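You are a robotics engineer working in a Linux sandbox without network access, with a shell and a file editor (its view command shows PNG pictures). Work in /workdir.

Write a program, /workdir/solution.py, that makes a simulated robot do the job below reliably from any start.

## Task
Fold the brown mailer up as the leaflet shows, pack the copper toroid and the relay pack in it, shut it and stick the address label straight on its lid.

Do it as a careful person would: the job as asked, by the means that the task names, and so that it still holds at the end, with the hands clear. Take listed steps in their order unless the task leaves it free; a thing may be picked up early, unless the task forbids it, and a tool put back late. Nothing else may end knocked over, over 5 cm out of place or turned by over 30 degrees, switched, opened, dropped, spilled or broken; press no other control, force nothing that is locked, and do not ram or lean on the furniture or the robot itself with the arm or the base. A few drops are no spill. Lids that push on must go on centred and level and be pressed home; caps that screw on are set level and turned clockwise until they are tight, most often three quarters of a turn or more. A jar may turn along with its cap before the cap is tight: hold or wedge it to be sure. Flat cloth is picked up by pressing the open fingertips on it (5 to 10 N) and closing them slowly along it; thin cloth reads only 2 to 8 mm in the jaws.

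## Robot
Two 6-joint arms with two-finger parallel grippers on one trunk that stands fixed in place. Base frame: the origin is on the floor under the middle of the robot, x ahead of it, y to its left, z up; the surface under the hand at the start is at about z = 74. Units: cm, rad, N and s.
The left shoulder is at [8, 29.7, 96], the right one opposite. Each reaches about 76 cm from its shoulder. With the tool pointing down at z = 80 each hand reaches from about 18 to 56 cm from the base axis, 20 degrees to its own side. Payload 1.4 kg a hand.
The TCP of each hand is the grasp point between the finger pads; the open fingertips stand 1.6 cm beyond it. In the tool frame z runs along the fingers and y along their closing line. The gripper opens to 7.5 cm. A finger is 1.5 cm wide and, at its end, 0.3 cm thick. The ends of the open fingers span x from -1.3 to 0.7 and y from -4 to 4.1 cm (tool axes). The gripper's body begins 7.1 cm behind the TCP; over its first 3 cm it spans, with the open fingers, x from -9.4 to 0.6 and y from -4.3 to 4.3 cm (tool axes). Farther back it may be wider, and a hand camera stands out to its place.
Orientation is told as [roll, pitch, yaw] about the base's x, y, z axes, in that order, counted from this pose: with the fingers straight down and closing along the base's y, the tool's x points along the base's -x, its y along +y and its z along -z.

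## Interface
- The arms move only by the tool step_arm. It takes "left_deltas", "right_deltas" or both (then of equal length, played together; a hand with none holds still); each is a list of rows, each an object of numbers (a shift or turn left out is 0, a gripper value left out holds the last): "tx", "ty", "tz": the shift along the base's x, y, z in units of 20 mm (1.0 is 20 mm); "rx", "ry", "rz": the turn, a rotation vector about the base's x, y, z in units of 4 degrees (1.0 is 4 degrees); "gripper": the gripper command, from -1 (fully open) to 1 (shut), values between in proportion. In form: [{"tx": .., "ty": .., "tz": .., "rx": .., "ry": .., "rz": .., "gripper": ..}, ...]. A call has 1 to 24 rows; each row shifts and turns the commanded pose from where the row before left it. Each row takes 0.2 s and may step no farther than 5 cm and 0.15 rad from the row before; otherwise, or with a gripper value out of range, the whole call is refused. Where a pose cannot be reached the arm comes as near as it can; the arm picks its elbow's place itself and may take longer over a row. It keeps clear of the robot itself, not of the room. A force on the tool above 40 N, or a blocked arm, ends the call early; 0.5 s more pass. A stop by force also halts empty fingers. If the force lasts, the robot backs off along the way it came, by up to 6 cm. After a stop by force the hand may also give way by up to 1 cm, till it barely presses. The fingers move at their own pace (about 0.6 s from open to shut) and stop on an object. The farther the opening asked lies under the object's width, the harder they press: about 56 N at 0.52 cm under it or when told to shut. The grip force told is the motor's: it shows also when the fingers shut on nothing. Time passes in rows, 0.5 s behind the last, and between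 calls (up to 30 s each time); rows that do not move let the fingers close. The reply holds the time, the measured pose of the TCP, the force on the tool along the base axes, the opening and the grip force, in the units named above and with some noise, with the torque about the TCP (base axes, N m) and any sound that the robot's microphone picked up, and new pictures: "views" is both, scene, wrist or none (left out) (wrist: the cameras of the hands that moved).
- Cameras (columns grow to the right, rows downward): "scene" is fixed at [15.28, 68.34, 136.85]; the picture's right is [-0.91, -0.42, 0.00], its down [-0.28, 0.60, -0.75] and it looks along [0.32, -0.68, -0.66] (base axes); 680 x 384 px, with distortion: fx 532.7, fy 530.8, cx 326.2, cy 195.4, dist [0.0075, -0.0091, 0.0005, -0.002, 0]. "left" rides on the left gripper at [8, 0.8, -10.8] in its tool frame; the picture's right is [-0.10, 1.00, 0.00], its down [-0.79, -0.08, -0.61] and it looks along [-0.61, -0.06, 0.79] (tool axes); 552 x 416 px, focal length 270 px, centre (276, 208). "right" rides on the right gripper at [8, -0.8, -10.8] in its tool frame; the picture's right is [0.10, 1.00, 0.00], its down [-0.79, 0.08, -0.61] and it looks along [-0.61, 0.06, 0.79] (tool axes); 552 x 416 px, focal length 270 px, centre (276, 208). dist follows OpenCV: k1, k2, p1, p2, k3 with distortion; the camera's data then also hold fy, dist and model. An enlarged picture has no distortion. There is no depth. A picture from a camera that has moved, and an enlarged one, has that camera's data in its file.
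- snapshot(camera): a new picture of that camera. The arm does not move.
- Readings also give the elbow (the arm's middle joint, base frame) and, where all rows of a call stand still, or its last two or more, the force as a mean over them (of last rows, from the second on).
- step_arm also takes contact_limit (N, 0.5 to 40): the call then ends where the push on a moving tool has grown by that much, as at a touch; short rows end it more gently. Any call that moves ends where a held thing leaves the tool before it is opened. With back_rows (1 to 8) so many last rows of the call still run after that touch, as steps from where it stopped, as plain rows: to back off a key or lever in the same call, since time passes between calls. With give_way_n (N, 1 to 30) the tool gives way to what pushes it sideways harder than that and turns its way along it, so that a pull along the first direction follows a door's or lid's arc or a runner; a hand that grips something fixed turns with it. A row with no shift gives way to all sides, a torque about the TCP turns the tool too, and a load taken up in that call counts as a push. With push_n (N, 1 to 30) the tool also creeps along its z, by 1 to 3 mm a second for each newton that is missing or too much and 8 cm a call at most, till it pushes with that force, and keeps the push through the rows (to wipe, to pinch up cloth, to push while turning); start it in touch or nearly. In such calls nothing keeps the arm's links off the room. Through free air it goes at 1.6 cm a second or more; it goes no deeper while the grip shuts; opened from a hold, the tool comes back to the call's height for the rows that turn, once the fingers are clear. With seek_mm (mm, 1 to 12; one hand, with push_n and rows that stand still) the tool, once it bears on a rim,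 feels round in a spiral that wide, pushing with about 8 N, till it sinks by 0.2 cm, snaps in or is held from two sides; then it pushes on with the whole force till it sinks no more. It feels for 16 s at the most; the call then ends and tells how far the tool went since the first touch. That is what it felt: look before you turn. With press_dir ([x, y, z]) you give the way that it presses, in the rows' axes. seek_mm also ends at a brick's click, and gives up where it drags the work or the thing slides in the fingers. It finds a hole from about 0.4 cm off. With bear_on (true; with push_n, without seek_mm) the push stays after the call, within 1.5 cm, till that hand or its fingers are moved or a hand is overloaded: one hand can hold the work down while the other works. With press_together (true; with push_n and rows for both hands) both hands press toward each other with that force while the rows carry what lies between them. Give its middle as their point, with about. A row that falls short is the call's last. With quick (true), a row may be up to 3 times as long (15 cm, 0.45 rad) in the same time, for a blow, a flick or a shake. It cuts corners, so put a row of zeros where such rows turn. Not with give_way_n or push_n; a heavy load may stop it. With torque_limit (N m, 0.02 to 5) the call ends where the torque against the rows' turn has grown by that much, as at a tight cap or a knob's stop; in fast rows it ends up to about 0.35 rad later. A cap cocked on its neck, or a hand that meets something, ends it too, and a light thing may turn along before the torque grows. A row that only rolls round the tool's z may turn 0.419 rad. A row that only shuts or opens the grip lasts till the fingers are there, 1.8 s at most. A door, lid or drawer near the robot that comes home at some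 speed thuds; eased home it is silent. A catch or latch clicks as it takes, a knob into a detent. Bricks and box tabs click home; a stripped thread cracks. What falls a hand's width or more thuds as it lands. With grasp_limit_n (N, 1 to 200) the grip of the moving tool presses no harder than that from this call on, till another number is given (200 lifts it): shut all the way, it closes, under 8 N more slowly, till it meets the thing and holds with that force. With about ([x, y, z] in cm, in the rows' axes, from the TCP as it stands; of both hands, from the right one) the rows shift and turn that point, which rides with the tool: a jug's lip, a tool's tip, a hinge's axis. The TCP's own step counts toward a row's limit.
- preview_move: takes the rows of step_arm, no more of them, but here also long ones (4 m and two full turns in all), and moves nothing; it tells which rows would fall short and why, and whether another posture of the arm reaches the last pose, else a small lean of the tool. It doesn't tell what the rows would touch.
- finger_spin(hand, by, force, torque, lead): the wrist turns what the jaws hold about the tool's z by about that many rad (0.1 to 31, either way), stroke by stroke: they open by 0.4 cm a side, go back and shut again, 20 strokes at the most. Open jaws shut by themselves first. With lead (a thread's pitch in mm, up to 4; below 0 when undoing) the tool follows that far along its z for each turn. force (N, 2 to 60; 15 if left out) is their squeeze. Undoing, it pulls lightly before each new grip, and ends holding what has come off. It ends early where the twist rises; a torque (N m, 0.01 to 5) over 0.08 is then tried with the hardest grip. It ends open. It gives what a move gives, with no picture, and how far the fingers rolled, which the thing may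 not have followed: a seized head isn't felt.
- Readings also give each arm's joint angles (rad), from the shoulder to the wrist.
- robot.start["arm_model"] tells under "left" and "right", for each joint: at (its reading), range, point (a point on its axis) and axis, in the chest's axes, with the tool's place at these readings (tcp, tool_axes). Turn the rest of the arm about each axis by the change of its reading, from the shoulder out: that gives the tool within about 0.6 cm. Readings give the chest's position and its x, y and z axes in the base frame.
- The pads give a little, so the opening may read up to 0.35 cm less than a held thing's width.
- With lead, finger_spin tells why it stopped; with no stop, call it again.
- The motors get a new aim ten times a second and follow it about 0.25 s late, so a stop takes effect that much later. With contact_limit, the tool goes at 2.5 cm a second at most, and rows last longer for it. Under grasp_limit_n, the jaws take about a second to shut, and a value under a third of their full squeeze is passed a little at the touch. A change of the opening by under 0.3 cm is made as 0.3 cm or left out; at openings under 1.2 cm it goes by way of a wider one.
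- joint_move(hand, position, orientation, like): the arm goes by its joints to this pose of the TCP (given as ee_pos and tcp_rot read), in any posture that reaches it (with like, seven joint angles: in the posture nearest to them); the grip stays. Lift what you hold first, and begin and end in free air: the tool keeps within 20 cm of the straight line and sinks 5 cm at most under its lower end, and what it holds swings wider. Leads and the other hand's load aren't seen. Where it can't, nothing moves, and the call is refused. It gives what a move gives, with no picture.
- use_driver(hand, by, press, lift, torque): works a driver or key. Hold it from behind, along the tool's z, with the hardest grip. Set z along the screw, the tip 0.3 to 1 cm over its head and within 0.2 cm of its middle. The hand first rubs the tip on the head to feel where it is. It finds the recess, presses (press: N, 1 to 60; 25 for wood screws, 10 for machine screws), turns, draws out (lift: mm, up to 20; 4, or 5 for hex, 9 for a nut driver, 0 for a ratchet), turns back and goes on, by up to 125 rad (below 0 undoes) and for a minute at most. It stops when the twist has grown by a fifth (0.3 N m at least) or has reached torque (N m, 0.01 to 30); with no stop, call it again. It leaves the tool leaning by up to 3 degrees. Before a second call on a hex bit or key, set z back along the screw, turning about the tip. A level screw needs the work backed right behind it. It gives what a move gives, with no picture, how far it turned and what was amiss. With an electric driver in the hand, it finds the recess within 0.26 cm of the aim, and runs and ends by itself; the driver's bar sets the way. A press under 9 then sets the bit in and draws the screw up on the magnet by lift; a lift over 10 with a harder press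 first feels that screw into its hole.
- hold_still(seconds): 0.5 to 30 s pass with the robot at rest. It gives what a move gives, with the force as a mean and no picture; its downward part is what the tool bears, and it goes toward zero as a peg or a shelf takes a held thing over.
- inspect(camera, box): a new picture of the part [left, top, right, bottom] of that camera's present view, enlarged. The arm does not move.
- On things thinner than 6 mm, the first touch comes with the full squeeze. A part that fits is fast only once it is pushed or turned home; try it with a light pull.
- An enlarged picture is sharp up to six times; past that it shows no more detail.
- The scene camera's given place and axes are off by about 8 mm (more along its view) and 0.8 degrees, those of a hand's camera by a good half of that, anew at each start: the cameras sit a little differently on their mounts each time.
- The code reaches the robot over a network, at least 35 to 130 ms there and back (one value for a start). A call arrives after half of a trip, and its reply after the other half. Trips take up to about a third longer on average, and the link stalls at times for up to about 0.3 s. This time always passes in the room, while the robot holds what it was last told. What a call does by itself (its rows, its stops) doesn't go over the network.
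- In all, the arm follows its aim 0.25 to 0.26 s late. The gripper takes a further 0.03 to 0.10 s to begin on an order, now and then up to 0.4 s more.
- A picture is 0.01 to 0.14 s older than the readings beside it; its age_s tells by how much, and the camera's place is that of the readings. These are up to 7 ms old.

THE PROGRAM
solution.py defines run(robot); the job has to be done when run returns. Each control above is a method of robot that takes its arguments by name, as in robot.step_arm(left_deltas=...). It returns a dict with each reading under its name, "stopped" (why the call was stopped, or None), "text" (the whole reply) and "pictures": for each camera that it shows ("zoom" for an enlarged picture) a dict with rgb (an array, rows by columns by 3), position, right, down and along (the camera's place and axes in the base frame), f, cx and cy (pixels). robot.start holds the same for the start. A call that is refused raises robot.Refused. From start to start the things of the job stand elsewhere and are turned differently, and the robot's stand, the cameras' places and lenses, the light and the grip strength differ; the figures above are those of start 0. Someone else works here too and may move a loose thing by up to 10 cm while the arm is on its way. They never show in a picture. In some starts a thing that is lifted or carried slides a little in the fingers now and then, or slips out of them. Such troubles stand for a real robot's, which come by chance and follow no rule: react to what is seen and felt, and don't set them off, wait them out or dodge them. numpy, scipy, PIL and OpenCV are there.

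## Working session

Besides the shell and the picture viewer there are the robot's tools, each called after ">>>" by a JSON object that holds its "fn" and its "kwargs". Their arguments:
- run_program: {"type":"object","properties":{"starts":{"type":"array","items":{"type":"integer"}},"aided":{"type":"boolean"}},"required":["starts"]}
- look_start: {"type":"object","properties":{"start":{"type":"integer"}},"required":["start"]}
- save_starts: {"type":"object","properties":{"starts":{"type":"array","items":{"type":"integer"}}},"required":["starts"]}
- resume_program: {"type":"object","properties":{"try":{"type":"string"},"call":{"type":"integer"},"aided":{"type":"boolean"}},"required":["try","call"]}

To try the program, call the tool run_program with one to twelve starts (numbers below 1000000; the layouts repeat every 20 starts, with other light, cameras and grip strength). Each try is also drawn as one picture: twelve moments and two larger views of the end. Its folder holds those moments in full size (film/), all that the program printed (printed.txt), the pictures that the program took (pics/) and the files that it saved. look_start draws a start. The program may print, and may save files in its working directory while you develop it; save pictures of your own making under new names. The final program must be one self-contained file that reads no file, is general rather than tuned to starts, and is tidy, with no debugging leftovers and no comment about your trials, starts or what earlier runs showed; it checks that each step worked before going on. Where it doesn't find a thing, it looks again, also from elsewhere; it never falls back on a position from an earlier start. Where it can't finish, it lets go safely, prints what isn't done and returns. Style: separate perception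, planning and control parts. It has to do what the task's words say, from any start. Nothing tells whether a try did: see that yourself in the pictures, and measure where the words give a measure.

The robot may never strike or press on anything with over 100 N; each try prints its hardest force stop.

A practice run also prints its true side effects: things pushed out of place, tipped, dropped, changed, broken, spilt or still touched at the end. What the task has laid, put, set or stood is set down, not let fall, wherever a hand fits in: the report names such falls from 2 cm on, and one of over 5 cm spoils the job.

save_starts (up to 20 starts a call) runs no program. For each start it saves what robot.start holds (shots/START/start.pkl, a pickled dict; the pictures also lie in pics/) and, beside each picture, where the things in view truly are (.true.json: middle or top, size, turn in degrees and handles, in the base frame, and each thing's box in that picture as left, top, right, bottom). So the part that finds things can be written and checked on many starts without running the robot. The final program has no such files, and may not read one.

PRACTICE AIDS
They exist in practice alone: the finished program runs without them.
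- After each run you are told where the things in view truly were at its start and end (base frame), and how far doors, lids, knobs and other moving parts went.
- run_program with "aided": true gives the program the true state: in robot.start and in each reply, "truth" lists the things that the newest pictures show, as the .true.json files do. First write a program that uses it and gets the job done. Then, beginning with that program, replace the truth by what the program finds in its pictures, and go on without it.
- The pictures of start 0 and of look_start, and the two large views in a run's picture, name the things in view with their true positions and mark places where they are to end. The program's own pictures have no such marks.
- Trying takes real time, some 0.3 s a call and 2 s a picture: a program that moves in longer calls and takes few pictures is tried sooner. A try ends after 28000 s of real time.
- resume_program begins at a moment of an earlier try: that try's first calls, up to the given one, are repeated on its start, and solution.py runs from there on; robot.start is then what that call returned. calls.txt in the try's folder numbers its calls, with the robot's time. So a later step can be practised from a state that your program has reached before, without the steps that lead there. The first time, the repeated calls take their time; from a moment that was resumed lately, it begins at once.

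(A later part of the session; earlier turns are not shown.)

```bash
cd /workdir && cat src/35_strokes.py
```

```text
# ---------------------------------------------------------------- planning: strokes, in the mailer's frame

OPEN = 7.5
CREASE_MOMENT = 0.7  # N cm, for each cm of crease
PRESS = 20.0  # N: with which a hand holds the blank down
FACE_SLOPE = rad(8)  # of the fingers' outer faces


class Step:
    """One row's aim for one hand: the tool's pose, the opening, and a force to push with at a point of the tool."""

    def __init__(self, target, width=None, force=None, at=(0, 0, TIP)):
        self.target, self.width, self.force, self.at = target, width, force, at

    def within(self, frame):
        return Step(frame @ self.target, self.width, None if self.force is None else frame[:3, :3] @ self.force, self.at)


def raised(tool, height):
    return pose(height * Z) @ tool


class Edge:
    """A spot on the outer edge of a panel that lies on the table, and the arc on which it rises."""

    def __init__(self, name, spot):
        _, point, self.axis, _ = PANELS[name]
        self.name, self.out = name, np.cross(Z, self.axis)
        self.moment = CREASE_MOMENT * np.ptp(PANELS[name][3] @ self.axis)
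        self.length = (vec(*spot, 0) - point) @ self.out
        self.hinge = vec(*spot, CARD / 2) - self.length * self.out

    def direction(self, angle):
        return self.out * math.cos(angle) + Z * math.sin(angle)


class Pinch:
    """Raises a flat panel with one hand: one open finger stands on its parent, the other is shut on its edge,
    and the hand rolls over the standing finger."""

    PRESS = 23.0

    def __init__(self, edge, hand, side, slant, roll):
        self.edge, self.hand, self.roll = edge, hand, rad(roll)
        upright = aimed(Z + side * math.tan(rad(slant)), side)
        outer, self.middle = np.sign(upright[:, 1] @ edge.out) * Y, vec(0.45 * np.sign(slant), 0, TIP)
        self.catching, self.standing = self.middle + 3.73 * outer, self.middle - 3.8 * outer
        self.axes = rot(-edge.axis * (CARD + 0.03) / OPEN) @ upright
        self.stroke = [Step(raised(self.start(0), 2.5))] + self.rolling(self.start(0), np.linspace(0, self.roll, 3), self.PRESS)

    def start(self, angle, tilt=0.0):
        """The tool's pose with both fingertips down, for a panel that stands at this angle."""
        spot = self.edge.hinge * [1, 1, 0] + self.edge.out * (self.edge.length * math.cos(angle) + 0.3)
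        level = placed(self.axes, spot, self.catching)
        return turn_about(apply(level, self.middle), self.edge.axis * tilt) @ level

    def rolling(self, start, rolls, press):
        return [Step(turn_about(apply(start, self.standing), self.edge.axis * roll) @ start, 0, -Z * press, self.standing)
                for roll in rolls]

    def fits(self, room, frame, card):
        return room.allows(self.hand, [step.within(frame) for step in self.stroke], card)


class Press:
    """Holds the mailer down with the shut fingertips."""

    def __init__(self, axes, point, force=PRESS, width=0.0, touched=()):
        lowest = tip_corner(axes, -Z) * [1, abs(axes[2, 1]) > 0.05, 1]
        self.tool, self.force, self.width, self.touched = placed(axes, point, lowest), -Z * force, width, touched
        self.approach = raised(self.tool, 2)

    def taking(self):
        return [Step(raised(self.tool, 1))] + touch_down(self.tool, -self.force[2])

    def loosening(self):
        return []

    def leaving(self):
        return [Step(self.tool, force=-Z * press) for press in (5, 0)] + [Step(raised(self.tool, z)) for z in (0.5, 1.5, 3)]


def presses(hand, points, frame, height=CARD, force=PRESS, touched=()):
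    """Ways for one hand to press on one of these points, the more upright ones first."""
    side = frame[:3, :3].T @ Y * -SIDES[hand]
    near = frame[:3, :3].T @ -X
    leans = [(15, 15), (25, 0), (25, 25), (5, 30), (25, -15), (38, 0), (35, 25), (15, 40), (38, -20), (48, 0), (45, 30),
             (54, 0), (54, 25)]
    axes = [aimed(Z + side * math.tan(rad(out)) + near * math.tan(rad(back)),
                  near * math.cos(rad(turn)) + side * math.sin(rad(turn))) for out, back in leans for turn in (45, 0, 90)]
    return [Press(a, vec(*point, height), force, 0.0, touched) for point in points for a in axes]


class Grip:
    """Holds the mailer by the faces of a panel."""

    width = 5.0

    def __init__(self, tool, touched, first, force=5, reach_in=5.0):
        """`first` is the pose in which the panel is taken."""
        self.tool, self.touched, self.first, self.force, self.reach_in = tool, touched, first, -Z * force, reach_in
        self.approach = self.first @ pose(-reach_in * Z)

    def taking(self):
        return ([Step(blend(self.approach, self.first, share)) for share in (0.2, 0.5, 0.76, 1, 1)]
                + [Step(self.first, 0)] * 4 + self.setting())

    def setting(self):
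        return [Step(blend(self.first, self.tool, share), force=self.force) for share in np.linspace(0.2, 1, 5)]

    def loosening(self):
        return [Step(self.tool, 0, self.force * 0.3)] + [Step(self.tool, self.width)] * 2

    def leaving(self):
        return [Step(self.tool @ pose(-Z * self.reach_in * k)) for k in (0.2, 0.6, 1)]


class FrontGrip(Grip):
    """Holds the mailer by its front wall, and sets that wall upright."""

    def __init__(self, hand, angles, along, slant, height=2.8, width=5.0):
        side, self.width = SIDES[hand] * X, width
        flat = placed(aimed(-Y + side * math.tan(rad(slant)), side), vec(0, -HALF_WIDTH - height, CARD / 2) + along * side, (0, 0, TIP))
        upright, first = (panel_poses({"front": wall})["front"] @ flat for wall in (rad(89), angles["front"]))
        super().__init__(upright, ("front",), first, 9)

    def lifting(self, tilts):
        """Steps that tilt the mailer about its back edge by so many degrees."""
        return [Step(tilted(rad(tilt)) @ self.tool) for tilt in tilts]


def front_grips(hand, angles):
    return [FrontGrip(hand, angles, along, slant) for slant in (28, 38) for along in (4.4, 3.2)]


class Fold:
    """Folds a raised panel right over with the flat of the shut fingers while the other hand holds the blank."""

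    DEPTH = 1.4

    def __init__(self, edge, hand, side, slant, lean, anchors):
        """The fingers slant to one side, and lean outward, by so many degrees."""
        self.edge, self.hand, self.anchors, self.hold = edge, hand, anchors, None
        self.axes = aimed(Z + edge.out * math.tan(rad(lean)) + side * math.tan(rad(slant)), side)
        self.face = rad(90 - lean) + FACE_SLOPE
        self.corner = tip_corner(self.axes, -edge.out - Z)
        self.stroke = [Step(self.tool(a, self.DEPTH, beyond)) for a, beyond in zip(rad([25, 65, 110, 178]), (1, 0, 0, 0))]

    def tool(self, angle, depth=0.0, beyond=0.0):
        """The tool's pose with the panel's edge lying on the finger, `depth` above its tip."""
        edge = self.edge
        tip = (edge.hinge + edge.length * edge.direction(angle) - depth * edge.direction(max(angle, self.face))
               - CARD / 2 * edge.direction(angle + math.pi / 2))
        return placed(self.axes, tip + beyond * edge.out, self.corner)

    def fits(self, room, frame, card):
        """Whether both hands have room with the mailer in this frame; chooses the holding hand's pose."""
        if not room.allows(self.hand, [step.within(frame) for step in self.stroke], card):
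            return False
        holder, name = OTHER[self.hand], self.edge.name
        swept = [{name: angle} for angle in rad([45, 70, 90, 110, 135, 160])]
        self.hold = choose_hold(room, holder, frame, presses(holder, self.anchors, frame), self.stroke, swept)
        return self.hold is not None


class Drag:
    """Slides the blank with both hands' shut fingertips pressed on it."""

    PRESS = 9.0

    def __init__(self, spots, start, goal):
        self.spots, self.start, self.goal, self.holds = spots, start, goal, {}

    def tool(self, hand, hold, share):
        """A hand's pose in the base frame, some share of the way."""
        spot = vec(*self.spots[hand], CARD)
        return pose(apply(blend(self.start, self.goal, share), spot) - apply(self.start, spot)) @ hold

    def fits(self, room, card):
        """Whether both hands have room all the way, with these points of the mailer standing; chooses their poses."""
        shares, centres = (0, 0.5, 1), {}
        for hand in HANDS:
            holds = self.start @ np.array([hold.tool for hold in presses(hand, [self.spots[hand]], self.start)])
            fit = np.all([room.leeway(hand, room.postures(hand, self.tool(hand, holds, share)),
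                                      apply(blend(self.start, self.goal, share), card)) > 0.8 for share in shares], 0)
            for hold in holds[fit]:
                pushing = room.commanded(hand, [Step(self.tool(hand, hold, share), force=-Z * self.PRESS) for share in shares])
                if room.body_leeway(hand, pushing).min() > 1.5:
                    self.holds[hand], centres[hand] = hold, pushing.centres
                    break
            else:
                return False
        return clearance(centres["left"], centres["right"], pushing.radii).min() > ARM_GAP + 1


class Carry:
    """Slides the mailer by a grip on its front wall."""

    def __init__(self, hand, grip, start, goal):
        self.hand, self.grip, self.start, self.goal = hand, grip, start, goal

    def fits(self, room, angles):
        for share in (0, 0.5, 1):
            frame = blend(self.start, self.goal, share)
            stroke = [Step(frame @ tool, self.grip.width) for tool in (self.grip.approach, self.grip.first)]
            if not room.allows(self.hand, stroke, standing_card(frame, [angles], self.grip.touched)):
                return False
        return True


def drags(start, goal, angles):
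    """The ways to slide the blank from one place to another."""
    pairs = [((-u, v), (u, v)) for u, v in ((11, 0), (11, 3), (7, 8), (10.5, 7), (6, 14), (10, 14.5), (17, 0))]
    pairs += [((0, a), (0, b)) for a, b in ((-3, 14), (-8, 8))]
    return [Drag(dict(zip(hands, pair)), start, goal) for pair in pairs if all(lies_flat(spot, angles) for spot in pair)
            for hands in (HANDS, HANDS[::-1])]


def pinches(name):
    """The ways to raise a flat panel, the preferred ones first."""
    if name in ("tuck", "front"):
        return [Pinch(Edge(name, (3.5 * s, 24.02 if name == "tuck" else -10.2)), hand, s * X, slant, roll)
                for roll in (33, 26) for slant in (0, 8, 15) for hand, s in SIDES.items()]
    if name == "back":
        return [Pinch(Edge(name, (9.9 * s, 9.87)), hand, s * X, slant, roll)
                for roll in (33, 26) for slant in (0, 8, 15) for hand, s in SIDES.items()]


def folds(name):
    """The ways to fold a raised panel over, the preferred ones first."""
    if name == "tuck":
        return [Fold(Edge(name, (3.2 * s, 24.02)), hand, s * X, slant, lean, [(-4 * s, 12.8), (-5.5 * s, 12.8)])
                for lean in (0, -8, -18) for slant in (12, 22, 30) for hand, s in SIDES.items()]
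    if name == "front":
        return [Fold(Edge(name, (5.5 * s, -10.2)), hand, s * X, slant, lean, [(-2 * s, 2.6), (-4 * s, 2.6)])
                for lean in (0, -10) for slant in (12, 22, 30) for hand, s in SIDES.items()]
    hand = name.split()[0]
    s = SIDES[hand]
    return [Fold(Edge(name, (12.44 * s, 15.2)), hand, -Y, slant, 5, [(-2 * s, 12), (-5 * s, 11.5)]) for slant in (12, 22, 32)]


def touch_down(tool, press, at=(0, 0, TIP)):
    """Steps that bring the fingertips down on a spot and press."""
    return [Step(raised(tool, z)) for z in (0.5, 0.15)] + [Step(tool, force=-Z * press * k, at=at) for k in (0.3, 0.65, 1, 1)]
```

```bash
cd /workdir && cat src/36_pushes.py
```

```text
def _finger_surface():
    """Points over the finger on the tool's +y side, with the jaws shut."""
    points = []
    for back in np.r_[np.arange(0, 3, 0.25), np.arange(3, 7.3, 0.5)]:
        low, high, thickness = finger_section(back)
        points += [(x, y, TIP - back) for x in np.linspace(low, high, 3 + int(2 * (high - low))) for y in (0, thickness)]
    return np.array(points)


FINGER_SURFACE = _finger_surface()


def leaning(side, back, camera):
    """Tool axes with the wrist so many degrees toward the mailer's right and toward its front."""
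    return aimed(Z + X * math.tan(rad(side)) - Y * math.tan(rad(back)), camera)


class Stage:
    """A moment of a push: hinge angles (degrees), the fingertip's spot on the panel, the tool's axes, the force,
    how far the finger stays off the panel, and the opening."""

    def __init__(self, angles, spot, axes, force=0.0, off=0.0, width=0.0):
        self.angles, self.spot, self.axes, self.force, self.off, self.width = angles, vec(*spot), axes, force, off, width

    def toward(self, other, share):
        mix = lambda a, b: a + (b - a) * share
        return Stage({name: mix(angle, other.angles[name]) for name, angle in self.angles.items()},
                     mix(self.spot, other.spot), blend(pose(rotation=self.axes), pose(rotation=other.axes), share)[:3, :3],
                     mix(self.force, other.force), mix(self.off, other.off), mix(self.width, other.width))


class Push:
    """Turns panels by pushing on the outside of one of them with a finger, while the other hand holds the mailer."""

    GAIN, CORRECTIONS = 1.2, 2  # N for each cm that the finger trails, and how often that is made up at a stage

    def __init__(self, hand, panel, angles, stages, returns, holds, finger=0, touched=(), reach_in=4.5):
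        """`returns` are the stages on the way back; `finger` picks one of the open fingers by its side of the tool;
        `touched` are further panels that the fingers may touch; `holds` gives the other hand's choices for a frame."""
        self.hand, self.panel, self.rest, self.stages, self.returns = hand, panel, angles, stages, returns
        self.holds, self.finger, self.touched, self.hold, self.reach_in = holds, finger, [panel, *touched], None, reach_in

    def tip(self, stage):
        return vec(0, self.finger * stage.width / 2, TIP)

    def angles(self, stage):
        return {**self.rest, **{name: rad(angle) for name, angle in stage.angles.items()}}

    def normal(self, stage):
        return panel_poses(self.angles(stage))[self.panel][:3, 2]

    def step(self, stage, more=np.zeros(3)):
        """The step at which the finger lies against the panel, by its tip or by its face."""
        panel = panel_poses(self.angles(stage))[self.panel]
        tool = placed(stage.axes, apply(panel, vec(*stage.spot, 0)), self.tip(stage))
        sides = [self.finger] if stage.width else (-1, 1)
        surface = np.vstack([(FINGER_SURFACE + Y * stage.width / 2) * [1, side, 1] for side in sides])
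        local = apply(inv(panel) @ tool, surface)
        through = np.where(inside_polygon(PANELS[self.panel][3], local), local[:, 2], -np.inf)
        first = np.argmax(through)
        return Step(pose(-panel[:3, 2] * (through[first] + stage.off)) @ tool, stage.width,
                    panel[:3, :3] @ self.force(stage) + more, surface[first])

    def force(self, stage):
        """The finger's force, in the axes of the flat blank."""
        return stage.force * Z

    def between(self, a, b, stride=0.9):
        """The stages after a up to b, one for each row."""
        stages = (a, a.toward(b, 0.5), b)
        tools = [self.step(stage).target for stage in stages]
        tips = [apply(tool, self.tip(stage)) for tool, stage in zip(tools, stages)]
        count = math.ceil(max(np.linalg.norm(np.diff(tips, axis=0), axis=1).sum() / stride, gap(tools[0], tools[2])[1] / 0.07, 1))
        return [a.toward(b, (i + 1) / count) for i in range(count)]

    def drawn_back(self, stage, share=1.0):
        return self.step(stage).target @ pose(-Z * self.reach_in * share)

    def fits(self, room, frame, _):
        """Whether both hands have room with the mailer in this frame; chooses the holding hand's pose."""
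        stages = self.stages[:1] + [a.toward(b, share) for a, b in zip(self.stages, self.stages[1:]) for share in (0.5, 1)]
        stroke = [self.step(stage) for stage in stages]
        ends = [Step(self.drawn_back(stage), stage.width) for stage in (self.stages[0], self.returns[-1])]
        if not room.allows(self.hand, [step.within(frame) for step in stroke + ends], None):
            return False
        states = [self.angles(stage) for stage in stages]
        others = [name for name in PANEL_NAMES if name not in self.touched]
        for state, step in zip(states, stroke):
            postures = room.postures(self.hand, frame @ step.target, step.width)
            if (card_gap(postures, standing_card(frame, [state], self.touched), slice(None)) < 0.2
                    or card_gap(postures, standing_card(frame, [state], others), slice(FINGER_BALLS, None)) < 0.3):
                return False
        if self.holds is None:
            return True
        self.hold = choose_hold(room, OTHER[self.hand], frame, self.holds(frame), stroke + ends,
                                states + [self.angles(self.returns[-1])])
        return self.hold is not None


class Swing(Push):
    """Turns a panel that is gripped by its faces; the stages give the tool's axes in the flat blank."""

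    def step(self, stage, more=None):
        panel = panel_poses(self.angles(stage))[self.panel]
        return Step(panel @ placed(stage.axes, vec(*stage.spot, CARD / 2), (0, 0, TIP)), stage.width)


def pressing(hand, points):
    return lambda frame: presses(hand, points, frame)


def among(holds):
    return lambda _: holds


def card_gap(postures, card, balls):
    """Least distance from some of a hand's balls to these points of card."""
    return (cKDTree(card).query(postures.centres[balls])[0] - postures.radii[balls]).min() if len(card) else np.inf


def back_wall_pushes(angles, start, end, hands=HANDS):
    """The ways to lift the back wall over by the side edge of the tuck."""
    for lean, back in ((48, 20), (48, 35), (48, 45)):
        for hand in hands:
            s = SIDES[hand]
            stage = lambda wall, force, off=0.0: Stage(
                {"back": wall, "lid": 9 * force, "tuck": 2 * force}, (5.6 * s, 21),
                leaning(s * lean, np.interp(wall, [20, 80], [back, 0]), -Y), force, off)
            stages = [stage(start, 0, 0 if start < 20 else 1.5)]
            stages += [stage(wall, 0.9) for wall in np.linspace(start + 12, end, math.ceil((end - start) / 30))]
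            anchors = [(-7 * s, -2), (-7.8 * s, -3)] if start < 20 else [(-u * s, -2.5) for u in (12, 13.5, 16.5)]
            yield Push(hand, "tuck", angles, stages, [stage(0.56 * end, 0, 0.8)], pressing(OTHER[hand], anchors))


def wall_creases(angles):
    """The ways to press the raised back wall as far over as it goes, so that it will stay upright."""
    for lean, back, u in ((52, -14, 0), (58, -14, 0), (52, -20, 2)):
        for hand, s in SIDES.items():
            stage = lambda wall, force, off=0.0: Stage({"back": wall, "lid": 3 * force}, (u * s, 13.2),
                                                       leaning(s * lean, np.interp(wall, [75, 105, 145], [back, 0, 8]), -Y), force, off)
            stages = [stage(deg(angles["back"]), 0, 1.5), stage(105, 0.6), stage(130, 1.2), stage(143, 3.5)]
            yield Push(hand, "lid", angles, stages, [stage(110, 0), stage(84, 0, 1)],
                       pressing(OTHER[hand], [(-u * s, -2.5) for u in (12, 13.5, 16.5)]), touched=["tuck"])


def back_ear_pushes(side, angles, end=152):
    """The ways to sweep an ear of the back wall round until it nearly lies on that wall."""
    name, s = side + " back ear", SIDES[side]
    start = deg(angles[name])
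    for lean, back, turn in ((55, 46, 100), (53, 40, 90)):
        axes = leaning(s * lean, back, s * heading(rad(-s * turn)))
        stage = lambda ear, force, off=0.0: Stage({name: ear, "back": np.interp(ear, [60, 150], [91, 72])},
                                                  (11.6 * s, HALF_WIDTH + np.interp(ear, [0, 156], [2.4, 1.9])), axes, force, off)
        stages = [stage(start, 0, 1.6)] + [stage(ear, np.interp(ear, [30, 90], [2.2, 1.5]))
                                           for ear in np.linspace(start + 25, end, math.ceil((end - start) / 32))]
        yield Push(side, name, {**angles, "front": rad(89)}, stages, [stage(120, 0), stage(88, 0, 0.7)],
                   among(front_grips(OTHER[side], angles)))


def front_ear_swings(side, angles):
    """The ways to grip an ear of the front wall from above and turn it round."""
    name, s = side + " front ear", SIDES[side]
    for end, slant, start in ((160, 0, 20), (156, 8, 24), (160, 0, 32)):
        axes = aimed(-Y - s * X * math.tan(rad(slant)), -s * X)
        stage = lambda ear, width=0: Stage({name: ear}, (11.5 * s, -7.1), axes, 0, 0, width)
        start = max(start, deg(angles[name]))
        yield Swing(side, name, angles, [stage(start, 5), stage(start), stage(90), stage(end)], [stage(94), stage(94, 2.5)],
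                    pressing(OTHER[side], [(-u * s, v) for u, v in ((5, 0), (12, 0), (13.5, -2.5))]), touched=["front"])


def roll_pushes(side, angles):
    """The ways to raise a side wall and curl its strip over the ears, ending with a finger on either side of it."""
    s = SIDES[side]
    names = [side + part for part in (" outer", " top", " inner")]
    for back in (31, 36, 25):
        def stage(wall, top, inner, reach, lean, force, width=0.0):
            return Stage(dict(zip(names, (wall, top, inner))), (s * (15.11 + reach), np.interp(wall, [15, 70], [-2.5, 0])),
                         leaning(s * lean, np.interp(wall, [20, 90], [5, back]), -Y), force, 0, width)
        stages = [stage(5, 4, 3, 4.4, 52, 0), stage(15, 12, 6, 4.2, 48, 0.7), stage(40, 22, 10, 3.6, 32, 0.7),
                  stage(65, 22, 10, 3.6, 15, 0.7), stage(88, 24, 10, 3.6, 5, 0.8), stage(92, 48, 12, 3.6, 0, 1.6, 3.0),
                  stage(91, 76, 12, 3.8, 0, 1.6, 5.8), stage(90, 96, 20, 4.0, 0, 1.6, 5.2),
                  stage(90, 96, 48, 4.2, 0, 1.6, 3.8), stage(90, 90, 70, 4.2, 0, 1.6, 2.4)]
        yield Push(side, names[2], {**angles, "front": rad(89)}, stages, stages[-1:], among(front_grips(OTHER[side], angles)), s,
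                   names[:2] + [side + " front ear", side + " back ear"])


def across(side, slant):
    """Tool axes for gripping a panel by its faces, with the wrist toward the blank's back and so far to one side."""
    return aimed(Y * math.cos(rad(slant)) + SIDES[side] * X * math.sin(rad(slant)), SIDES[side] * X - Y)


def tuck_grips(hand, angles, then):
    """Holds on the flat tuck's side edge, which take the lid from some hinge angles to others."""
    flats = [placed(across(hand, slant), vec(5.6 * SIDES[hand], 20.8, CARD / 2), (0, 0, TIP)) for slant in (79, 85)]
    return [Grip(panel_poses(then)["tuck"] @ flat, ("tuck",), panel_poses(angles)["tuck"] @ flat, 1, 3.4) for flat in flats]


def leaned(angles, lean):
    """The hinge angles once the lid has been taken to a slope in degrees, with the back wall giving its share."""
    wall = angles["back"] + 0.35 * (rad(lean) - slope(angles, "lid"))
    return {**angles, "back": wall, "lid": rad(lean) - wall}


def swing(hand, name, angles, spot, axes, course, holds):
    """Grips a panel and takes it through a course of slopes for the lid and angles for itself; the last is its rest."""
    def stage(state, width=0):
        lid = leaned(angles, state[0])
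        return Stage({"back": deg(lid["back"]), "lid": deg(lid["lid"]), name: state[1]}, spot, axes, 0, 0, width)
    return Swing(hand, name, angles, [stage(course[0], 5.5)] + [stage(state) for state in course[:-1]],
                 [stage(course[-1]), stage(course[-1], 2.5)], among(holds), touched=["lid", "tuck", hand + " wing"])


def wing_swings(side, angles):
    """The ways to crease a wing while the other hand holds the lid upright."""
    name = side + " wing"
    for end in (149, 144, 138):
        course = [(88, angle) for angle in (deg(angles[name]), 75, end, 92)]
        for slant in (35, 32):
            yield swing(side, name, angles, (11.7 * SIDES[side], 15.3), across(side, slant), course,
                        tuck_grips(OTHER[side], angles, leaned(angles, 88)))


def tuck_swings(angles):
    """The ways to crease the tuck, while the other hand tilts the mailer back to bring the turn within the wrist's range."""
    for tilt in (20, 24, 28, 32):
        for slant in (60, 50, 72):
            for hand, s in SIDES.items():
                stage = lambda tuck, share, width=0: Stage({"tilt": tilt * share, "lid": -4 * share, "tuck": tuck}, (5.7 * s, 21.1),
                                                           across(hand, slant), 0, 0, width)
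                start, grips = deg(angles["tuck"]), [FrontGrip(OTHER[hand], angles, 2.6, low, 3.7, 3.2) for low in (59, 55)]
                yield Swing(hand, "tuck", angles, [stage(start, 0, 5), stage(start, 0), stage(max(start, 45), 0.7), stage(109, 1)],
                            [stage(75, 0.5), stage(60, 0), stage(60, 0, 2)], among(grips),
                            touched=["lid", hand + " wing"], reach_in=3.6)


def lid_presses(hand, frame, spot, force):
    """Ways to press on the level lid."""
    return presses(hand, [spot], frame, HEIGHT + CARD, force, ("lid", "tuck", "left wing", "right wing"))


class FrontStop:
    """A finger before the front wall, for the mailer to lean on."""

    width, touched = 0.0, ("front",)

    def __init__(self, axes, along):
        self.tool = placed(axes, vec(along, -HALF_WIDTH, 3.2), tip_corner(axes, Y))
        self.force, self.approach = Y * 0.01, pose(vec(0, -2, 2)) @ self.tool

    def taking(self):
        return [Step(pose(vec(0, -y, z)) @ self.tool) for y, z in ((2, 1), (1.8, 0), (1.2, 0), (0.6, 0), (0, 0))]

    def loosening(self):
        return []

    def leaving(self):
        return [Step(pose(vec(0, -y, 0)) @ self.tool @ pose(-back * Z)) for y, back in ((0.5, 0), (1, 1), (1, 3), (1, 5), (1, 7))]


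class Shutting:
    """Shuts the lid with one open hand: its front finger bends the tuck in, the other closes on the lid behind it,
    the wedge so held is led in behind the front wall, and the rear finger presses the lid down. The other hand keeps
    the mailer from sliding while the lid is steep."""

    REACH, WIDE = 3.6, 5.6  # of the fingertips beyond the tuck's crease, and their opening at first

    def __init__(self, hand, angles, side, first):
        """The wrist leans to the side throughout, and at first by so many degrees to the front."""
        self.hand, self.rest, self.hold = hand, angles, None
        self.upright = aimed(Z + SIDES[hand] * X * math.tan(rad(side)), SIDES[hand] * X)
        start, bent = vec(deg(angles["lid"]), deg(angles["tuck"]), first), vec(10, 100, -20)
        wedge = lambda lid, tuck: (lid + tuck / 2 - 90, 2 * self.REACH * math.cos(rad(tuck / 2)))
        mixes = lambda a, b, count: np.linspace(a, b, count + 1)[1:]
        self.approach = raised(self.step("tuck", start[:2], first, self.WIDE).target, 2.5)
        self.bending = [Step(raised(self.approach, -down), self.WIDE) for down in (1, 1.8, 2.4)]
        self.bending += [self.step("tuck", row[:2], row[2], self.WIDE, row[3]) for row in mixes([*start, 0.8], [*bent, 2.5], 7)]
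        self.bending += [self.step("tuck", row[:2], *row[2:], 2.5) for row in mixes([*bent, self.WIDE], [18, 102, *wedge(18, 102)], 4)]
        self.leaning = [self.step("lid", state, *wedge(*state), 2.5, np.interp(state[0], [20, 50], [2, 1]))
                        for state in mixes([18, 102], [46, 106], 9)]
        self.leading = [self.step("lid", state, *wedge(*state), 3, 0.7) for state in mixes([46, 106], [58, 116], 4)]
        self.leading += [self.step("lid", (lid, 90), 26, 3.8, 3.5) for lid in mixes(58, 72, 4)]
        self.pressing = [self.step("lid", (lid, 90), lean, width, 4) for lid, lean, width in mixes([72, 26, 3.8], [77, 0, 4.4], 5)]
        self.pressing += [self.step("lid", (lid, 90), 0, width, force) for lid, width, force in (
            (78, 5.4, 5), (79, 6.4, 5), (83, 6.4, 6), (87, 6.4, 8), (90, 6.4, 10), (90, 6.4, 13), (90, 6.4, 13))]

    def state(self, lid, tuck):
        return {**self.rest, "lid": rad(lid), "tuck": rad(tuck)}

    def step(self, panel, state, lean, width, down=0.0, forward=0.0):
        """The step with a fingertip on the tuck or the lid, at these angles of the two; the wrist leans to the front."""
        way, axes = 1 if panel == "tuck" else -1, rot(X * rad(lean)) @ self.upright
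        spot = vec(SIDES[self.hand], PANELS["tuck"][1][1] + way * self.REACH, 0)
        tip = vec(0.6, -way * np.sign(self.upright[1, 1]) * width / 2, TIP)
        return Step(placed(axes, apply(panel_poses(self.state(*state))[panel], spot), tip), width, -Z * down - Y * forward, tip)

    def fits(self, room, frame, _):
        held = [Step(self.approach, self.WIDE)] + self.bending[::3] + self.leaning[::-4]
        if not room.allows(self.hand, [step.within(frame) for step in held + self.leading[::-3] + self.pressing[::2]], None):
            return False
        s = -SIDES[self.hand]
        stops = [FrontStop(leaning(s * side, front, s * X), s * along) for along in (1, 2.5) for side in (48, 56) for front in (14, 24)]
        self.hold = choose_hold(room, OTHER[self.hand], frame, stops, held, [self.rest, self.state(46, 106)])
        return self.hold is not None


def shuttings(angles):
    return (Shutting(hand, angles, side, first) for first in (-8, 4) for side in (30, 40) for hand in HANDS)
```

```bash
cd /workdir && cat src/40_control.py exp/dev.py exp/skills.py
```

```text
# ---------------------------------------------------------------- control

JOINT_SLACK = rad([0.06, 0.07, 0.08, 0.15, 0.15, 0.4])
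JOINT_FRICTION = rad([0.42, 0.45, 0.5, 0.88, 1.0, 0.9])  # how far each joint trails its command without a load
LOAD_FRICTION = vec(0.15, 0.16, 0.165, 0.06, 0.1, 0.1)  # the share of its load that adds to that
SAG = 0.04  # the share of the arm's weight that the motors leave uncarried
JOINT_DELAY = vec(0, 0, 0, 0.9, 0.9, 0.8)  # rows by which the wrist follows later than the arm


class Arm:
    """One arm: turns true tool poses into commands, with its errors and friction allowed for."""

    def __init__(self, start, hand, belief):
        self.hand, self.belief = hand, belief
        self.kinematics = Kinematics(start, hand)
        self.drive, self.trim, self.lead = np.zeros((3, 6))
        self.width = OPEN
        self.read(start)
        self.command = self.reading
        self.aim = self.q
        self.nominal_mount = self.mount = inv(self.reading) @ Picture(start["pictures"][hand], hand).read

    def read(self, reply):
        self.reading = read_pose(reply, self.hand)
        self.q = self.kinematics.solve(self.reading, self.kinematics.angles(reply))[0]
        self.opening = reply[self.hand + "_grip_width"]

    def forget_command(self):
        self.command, self.aim = self.reading, self.q

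    def basis(self, q):
        return error_basis(self.kinematics, q, self.drive)

    def true_pose(self, q):
        return twisted(self.kinematics.chain(q)[0], self.belief.arm_error(self.hand, self.basis(q)))

    @property
    def tool(self):
        return self.true_pose(self.q)

    @property
    def goal(self):
        return self.true_pose(self.aim)

    @property
    def miss(self):
        """How far the fingertips are from their aim."""
        tips = [[0, s * self.width / 2, TIP] for s in (-1, 1)]
        read, aimed = (apply(self.kinematics.chain(q)[0], tips) for q in (self.q, self.aim))
        return np.linalg.norm(read - aimed, axis=1).max()

    def joints_for(self, target, seed):
        """Joint readings at which the tool is truly at the target, and the miss in cm."""
        q = seed
        for _ in range(2):
            error = self.belief.arm_error(self.hand, self.basis(q))
            q, miss = self.kinematics.solve(twisted(target, -error), q)
        return q, miss

    def correct(self):
        """Sets the leads so that the next row takes out what is left of the last move's error."""
        error = self.aim - self.q
        off = np.abs(error) > JOINT_SLACK
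        onward = off & (error * self.drive > 0)
        self.trim = np.where(onward, np.clip(self.trim + 0.9 * error, -rad(1.5), rad(1.5)),
                             np.where(off, 0, self.trim))
        self.drive = np.where(off, np.sign(error), self.drive)

    def rows(self, path):
        """The commands for a list of steps, and one more in which the wrist comes to rest."""
        angles = [self.aim]
        for step in path:
            q, miss = self.joints_for(step.target, angles[-1])
            if miss > 0.3:
                raise Trouble(f"out of the {self.hand} arm's reach")
            angles.append(q)
        moves = np.diff(angles + angles[-1:] * 2, axis=0)
        ahead = JOINT_DELAY * (moves[:-1] + moves[1:]) / 2
        ahead[0] += JOINT_DELAY * moves[0] / 2
        rows = []
        for step, q, extra in zip(path + path[-1:], angles[1:] + angles[-1:], ahead):
            self.width = self.width if step.width is None else step.width
            rows.append(self.row(q, step.force, step.at, extra))
        return rows

    def row(self, q, force=None, at=None, ahead=0.0):
        """The next command on the way to these joint angles, while pushing with a force."""
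        lead = np.zeros(6) if force is None else self.kinematics.lead(q, force, at)
        drive = np.clip(self.drive + (q - self.aim + 0.2 * (lead - self.lead)) / rad(0.05), -1, 1)
        self.trim = np.where(drive * self.drive > 0, self.trim, 0) * np.exp(-np.abs(q - self.aim) / rad(15))
        self.drive, self.aim, self.lead = drive, q, lead
        weight = -100 * gravity_torques(*self.kinematics.chain(q)) / self.kinematics.STIFFNESS
        friction = JOINT_FRICTION + LOAD_FRICTION * np.abs(weight + lead)
        q = q + 0.92 * drive * friction + SAG * weight + self.trim + lead + ahead
        target = self.kinematics.chain(np.clip(q, *(self.kinematics.limits + [0.004, -0.004]).T))[0]
        distance, angle = gap(self.command, target)
        target = blend(self.command, target, min(1.0, 4.9 / max(distance, 1e-9), 0.148 / max(angle, 1e-9)))
        shift = (target[:3, 3] - self.command[:3, 3]) / 2
        turn = deg(rotvec(target[:3, :3] @ self.command[:3, :3].T)) / 4
        self.command = target
        row = dict(zip(("tx", "ty", "tz", "rx", "ry", "rz"), map(float, np.r_[shift, turn])))
        row["gripper"] = float(np.clip(1 - 2 * self.width / OPEN, -1, 1))
        return row


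class Rig:
    """The robot: both arms and the cameras."""

    def __init__(self, robot):
        self.robot, self.belief = robot, Belief()
        self.arms = {hand: Arm(robot.start, hand, self.belief) for hand in HANDS}
        self.room = Room({hand: arm.kinematics for hand, arm in self.arms.items()}, self.belief)
        self.reply, self.clicks = robot.start, 0

    def send(self, rows, **options):
        """One call; returns the number of rows that were played."""
        self.reply = self.robot.step_arm(**{hand + "_deltas": r for hand, r in rows.items()}, **options)
        for arm in self.arms.values():
            arm.read(self.reply)
        self.clicks += "click" in str(self.reply.get("heard"))
        if "out of reach" in self.reply["text"]:
            raise Trouble("a move fell short")
        stop = self.reply["stopped"]
        if not stop:
            return len(next(iter(rows.values())))
        print("stopped:", stop)
        for hand in rows:
            self.arms[hand].forget_command()
        if "left the tool" not in stop:
            raise Trouble("a hand was stopped")
        row = re.search(r"row (\d+)", stop)
        return int(row[1]) if row else 1

    def play(self, paths, **options):
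        """Plays lists of steps, one for each hand, together."""
        first, count = 0, max(map(len, paths.values()))
        while first < count:
            part = range(first, min(first + 23, count))
            played = self.send({hand: self.arms[hand].rows([path[min(i, len(path) - 1)] for i in part])
                                for hand, path in paths.items()}, **options)
            first += min(played, len(part)) if not self.reply["stopped"] else max(1, min(played, len(part)) - 1)

    def line(self, start, end, speed=2.5, **step):
        distance, angle = gap(start, end)
        count = max(1, math.ceil(max(distance / speed, angle / min(0.1, speed * 0.06))))
        return [Step(blend(start, end, (i + 1) / count), **step) for i in range(count)]

    def go(self, speed=2.5, width=None, force=None, rest=0, **targets):
        """Straight moves of one or both hands."""
        self.play({hand: self.line(self.arms[hand].goal, target, speed, width=width, force=force)
                   + [Step(target, width, force)] * rest for hand, target in targets.items()})

    def follow(self, route, widths):
        """Moves through a list of joint angles for each hand, at the greatest allowed pace."""
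        paths = {hand: [] for hand in HANDS}
        for start, end in zip(route, route[1:]):
            for stage in sweep(self.room, start, end, 3.5, 0.11):
                for hand in HANDS:
                    paths[hand].append(Step(stage[hand], widths.get(hand)))
        moved = [hand for hand in HANDS if hand in widths or any(np.any(way[hand] != route[0][hand]) for way in route)]
        self.play({hand: paths[hand] for hand in moved})

    def travel(self, widths=None, **targets):
        """Takes one or both hands through free air to these poses."""
        card = apply(self.belief.box, mailer_points(self.belief.angles))
        jaws = {hand: (widths or {}).get(hand, arm.width) for hand, arm in self.arms.items()}
        route = plan_route(self.room, {hand: arm.goal for hand, arm in self.arms.items()}, targets, jaws, card)
        self.follow(route, widths or {})

    def settle(self, *hands, within=0.08, tries=4):
        """In free air: corrects the hands until their fingertips are where they were sent."""
        for _ in range(tries):
            arms = [self.arms[hand] for hand in hands if self.arms[hand].miss > within]
            if not arms:
                break
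            for arm in arms:
                arm.correct()
            self.send({arm.hand: [arm.row(arm.aim) for _ in range(2)] for arm in arms})

    def wrap_picture(self, data, source):
        picture = Picture(data, source)
        if source != "scene":
            arm = self.arms[source]
            picture.tool, picture.basis, picture.mount = arm.reading, arm.basis(arm.q), arm.mount
        self.belief.place_camera(picture)
        return picture

    def picture(self, source, box=None):
        if box is None:
            return self.wrap_picture(self.robot.snapshot(camera=source)["pictures"][source], source)
        reply = self.robot.inspect(camera=source, box=[int(v) for v in box])
        return self.wrap_picture(reply["pictures"]["zoom"], source)
import pickle,time,os
np.set_printoptions(precision=2,suppress=True,linewidth=200)
def down(p,yaw=0,pitch=0,roll=0):
    return pose(p,rot(Z*rad(yaw))@rot(Y*rad(pitch))@rot(X*rad(roll))@TOOL_DOWN)
class Spy:
    """counts calls, keeps the newest truth"""
    def __init__(s,robot,n=0): s.r=robot; s.n=n; s.start=robot.start; s.Refused=robot.Refused; s.truth={}; s.eat(robot.start)
    def eat(s,r):
        s.fresh={t['name'].replace('brown mailer ',''):t for t in (r.get('truth') or [])}; s.truth.update(s.fresh)
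    def __getattr__(s,name):
        def f(**k):
            s.n+=1; r=getattr(s.r,name)(**k); s.eat(r)
            if 'left_ee_pos' in r and name!='snapshot':
                open('log.txt','a').write('%d %.1f %s '%(s.n,r['time'],''.join(h[0]+str(len(k[h+'_deltas'])) for h in HANDS if h+'_deltas' in k) or name)+' | '.join('%s w%.2f f%s'%(r[h+'_ee_pos'],r[h+'_grip_width'],r[h+'_wrist_force']) for h in HANDS)+'\n')
            for l in r['text'].split('\n'):
                if name not in('inspect','snapshot') and l.strip() and not l.startswith(('time','left_','right_','chest','truth','picture','stops so far','left joints','right joints')): print('   [%d] %s'%(s.n,l[:260]))
            return r
        return f
def state_of(rig):
    return dict(n=rig.robot.n,mean=rig.belief.mean,cov=rig.belief.cov,start=rig.first,arms={h:{k:v for k,v in a.__dict__.items() if k not in('belief','kinematics')} for h,a in rig.arms.items()},extra=getattr(rig,'extra',{}))
def checkpoint(rig,name):
    pickle.dump(state_of(rig),open(name+'.pkl','wb')); print('CHECKPOINT',name,'call',rig.robot.n)
def make_rig(robot,path=None):
    if path is None:
        rig=Rig(Spy(robot)); rig.first={k:v for k,v in robot.start.items()}; return rig
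    st=pickle.load(open('/workdir/runs/'+path+'.pkl','rb')); spy=Spy(robot,st['n']); spy.start=st['start']
    rig=Rig(spy); rig.first=st['start']; rig.belief.mean=st['mean']; rig.belief.cov=st['cov']; rig.extra=st['extra']
    for h,a in rig.arms.items(): a.__dict__.update(st['arms'][h])
    return rig
def overlay(rig,p,name):
    im=cv2.cvtColor(p.rgb,cv2.COLOR_RGB2BGR).copy(); poses=OUTLINE.placed(rig.belief)[0]
    for t,(_,_,_,c) in zip(poses,PANELS.values()):
        cv2.polylines(im,[(p.project(apply(t,c))*16).astype('i4')],True,(0,255,0),1,cv2.LINE_AA,4)
    cv2.imwrite(name+'.png',im)
def true_box(rig):
    m=rig.robot.truth['brown mailer']; return pose(m['centre'][:2]+[74],rot(Z*rad(m['yaw'])))
SHOT=[0]
def shot(rig,tag='',at=(0,3,3),r=17,hands=()):
    if 'sc' not in rig.__dict__: rig.sc=rig.wrap_picture(rig.first['pictures']['scene'],'scene')
    c=apply(rig.belief.box,at); u=rig.sc.project(c); w=r*rig.sc.f/np.linalg.norm(c-rig.sc.pose[:3,3]); S=rig.sc.size
    p=rig.picture('scene',[max(0,u[0]-w*1.4),max(0,u[1]-w*.8),min(S[0],u[0]+w*1.4),min(S[1],u[1]+w*.8)])
    SHOT[0]+=1; cv2.imwrite('s%02d_%s.png'%(SHOT[0],tag),p.rgb[...,::-1]); fr=dict(rig.robot.fresh)
    for h in hands:
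        q=rig.picture(h); cv2.imwrite('s%02d_%s_%s.png'%(SHOT[0],tag,h),q.rgb[...,::-1]); fr.update(rig.robot.fresh)
    m=fr.get('brown mailer',{}); ab=lambda n:''.join(w[0] for w in n.split()) if n not in('lid',) else n
    print(SHOT[0],tag,m.get('centre'),m.get('yaw'),m.get('tilt'),' '.join('%s=%d'%(ab(n),t['now']) for n,t in sorted(fr.items()) if 'now' in t and abs(t['now'])>.6))
    return p
def terr(rig,h):
    a=rig.arms[h]; return np.r_[a.tool[:3,3]-a.goal[:3,3],deg(rotvec(a.tool[:3,:3]@a.goal[:3,:3].T))]
def calibrate_dev(rig):
    m=rig.robot.truth['brown mailer']; c=np.array(m['centre']); rig.belief.set_flat(c,rad(m['yaw']),.1)
    rig.go(left=down([32,40,96]),right=down([32,-40,96]))
    for h,s in SIDES.items():
        arm=rig.arms[h]; rig.go(**{h:down([36,-s*30,92])})
        p=rig.picture(h,[166,135,386,235]); mt=find_fingertips(p,arm.nominal_mount); print(h,'mount shift',(mt@inv(arm.nominal_mount))[:3,3]); arm.mount=mt
        for d,yaw,pitch,roll in [([5,-10,14],0,0,0),([3,-4,10],50,-25,0),([0,0,10],-20,-25,20),([0,-4,9],30,0,-25),([3,-9,8],80,-10,0),([3,0,8],0,-20,0)]:
            rig.go(**{h:down(c+[d[0],s*d[1],d[2]],s*yaw,pitch,s*roll)},rest=2); rig.belief.hand_moved(h)
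            e=terr(rig,h); p=rig.picture(h); t0=arm.tool; n=fit_mailer(rig.belief,[p]); print(h,n,'track',e,'innov',arm.tool[:3,3]-t0[:3,3],deg(gap(arm.tool,t0)[1]).round(2))
        overlay(rig,p,'cal_'+h); rig.go(**{h:down([32,-s*35,94])})
    p=rig.picture('scene'); print('scene',fit_mailer(rig.belief,[p],(10,6,4,3,3))); overlay(rig,p,'cal_scene'); print(rig.belief.mean[rig.belief.part['box']])

def tp(rig,p,yaw=0,pitch=0,roll=0,at=(0,0,TIP),M=None):
    """tool pose with its point `at` on box-frame point p; yaw 0 = camera toward the front wall; pitch<0: points toward -x_tool side; """
    M=rig.belief.box if M is None else M
    R=M[:3,:3]@rot(Z*rad(90))@down(0,yaw,pitch,roll)[:3,:3]
    return pose(apply(M,p)-R@np.array(at,float),R)
def tipin(rig,h,at=(0,0,TIP),M=None):
    return apply(inv(rig.belief.box if M is None else M)@rig.arms[h].tool,at)

def peek(rig,at=(0,0,2),r=12):
    """true angles only"""
    if 'sc' not in rig.__dict__: rig.sc=rig.wrap_picture(rig.first['pictures']['scene'],'scene')
    c=apply(rig.belief.box,at); u=rig.sc.project(c); w=r*rig.sc.f/np.linalg.norm(c-rig.sc.pose[:3,3]); S=rig.sc.size
    rig.robot.inspect(camera='scene',box=[int(v) for v in (max(0,u[0]-w*1.4),max(0,u[1]-w*.8),min(S[0],u[0]+w*1.4),min(S[1],u[1]+w*.8))])
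    return {n:t['now'] for n,t in rig.robot.fresh.items() if 'now' in t}
AL=lambda n:n.replace(' wall top',' top').replace(' lid wing',' wing').replace(' wall','').replace(' flap','')
AB=lambda n:''.join(w[0] for w in n.replace('wing','g').split()) if ' ' in n else n
class Dev(Bench):
    cheat=True
    def look(s,*hands,tag='look'):
        rig=s.rig; pics=[]; fr={}
        for h in hands:
            rig.belief.hand_moved(h); pics.append(rig.picture(h)); fr.update(rig.robot.fresh)
        SHOT[0]+=1
        pickle.dump(dict(pics=[{k:v for k,v in p.__dict__.items() if k not in('smooth','warmth')} for p in pics],mean=rig.belief.mean,cov=rig.belief.cov,truth=fr),open('k%02d_%s.pkl'%(SHOT[0],tag),'wb'))
        T={AL(n):t['now'] for n,t in fr.items() if 'now' in t}
        if s.cheat:
            m=fr.get('brown mailer'); i=rig.belief.part['box']; b=rig.belief.mean[i]
            if m and (np.linalg.norm(b[:2]-m['centre'][:2])>.6 or abs(wrap(b[5]-rad(m['yaw'])))>rad(3)):
                print('   CHEAT box',b[:2],deg(b[5]).round(1)); rig.belief.mean[i[[0,1,5]]]=[*m['centre'][:2],rad(m['yaw'])]
            for n,v in T.items():
                if n in HINGES and abs(v-deg(rig.belief.angles[n]))>1: rig.belief.expect(n,v,1)
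        n=fit_mailer(rig.belief,pics,(20,12,8,5,3,3))
        for p in pics: overlay(rig,p,'s%02d_%s_%s'%(SHOT[0],tag,p.source))
        m=fr.get('brown mailer',{}); b=rig.belief.mean[rig.belief.part['box']]; A=rig.belief.angles
        print(SHOT[0],tag,'n',n,'box %.2f %.2f %.1f'%(b[0],b[1],deg(b[5])),'true',m.get('centre'),m.get('yaw'),m.get('tilt'),' '.join('%s=%d/%d'%(AB(n),v,deg(A.get(n,9))) for n,v in sorted(T.items()) if abs(v)>.6 or abs(A.get(n,9))>.02),'t',rig.reply['time'])
        return n
    def truth(s,tag='',at=(0,3,3),r=17,hands=()):
        rig=s.rig; shot(rig,tag,at,r,hands); T={AL(n):t['now'] for n,t in rig.robot.fresh.items() if 'now' in t}
        for n,v in T.items():
            if n in HINGES and abs(v-deg(rig.belief.angles[n]))>1: rig.belief.expect(n,v,1)
        return T
    def note(s,tag,plan,frame):
        if not hasattr(plan,'edge'):
            a=s.arms[plan.hand]; B=inv(s.belief.box)
            print('     lag',(apply(B@a.goal,[0,0,TIP])-apply(B@a.tool,[0,0,TIP])),'tip',apply(B@a.tool,[0,0,TIP]),'w',a.opening,s.rig.reply[plan.hand+'_finger_force'],'clicks',s.rig.clicks)
            return s.truth(tag)
        T={AL(n):v for n,v in peek(s.rig,plan.edge.hinge,7).items()}
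        print('  ',tag,plan.edge.name,plan.hand,'true',T.get(plan.edge.name),'w',s.arms[plan.hand].opening,'roll',deg(getattr(plan,'roll',0)).round(),'up',-plan.axes[:,2], 'hold',None if getattr(plan,'hold',None) is None else apply(plan.hold.tool,[0,0,TIP]))
def moved(b,x,y,yaw): b.drag(pose((x,y,74),rot(Z*rad(yaw))))
def raise_(b,name):
    for _ in range(5):
        if b.belief.angles[name]>rad(16): return
        b.pinch(b.choose(pinches(name),name))
```

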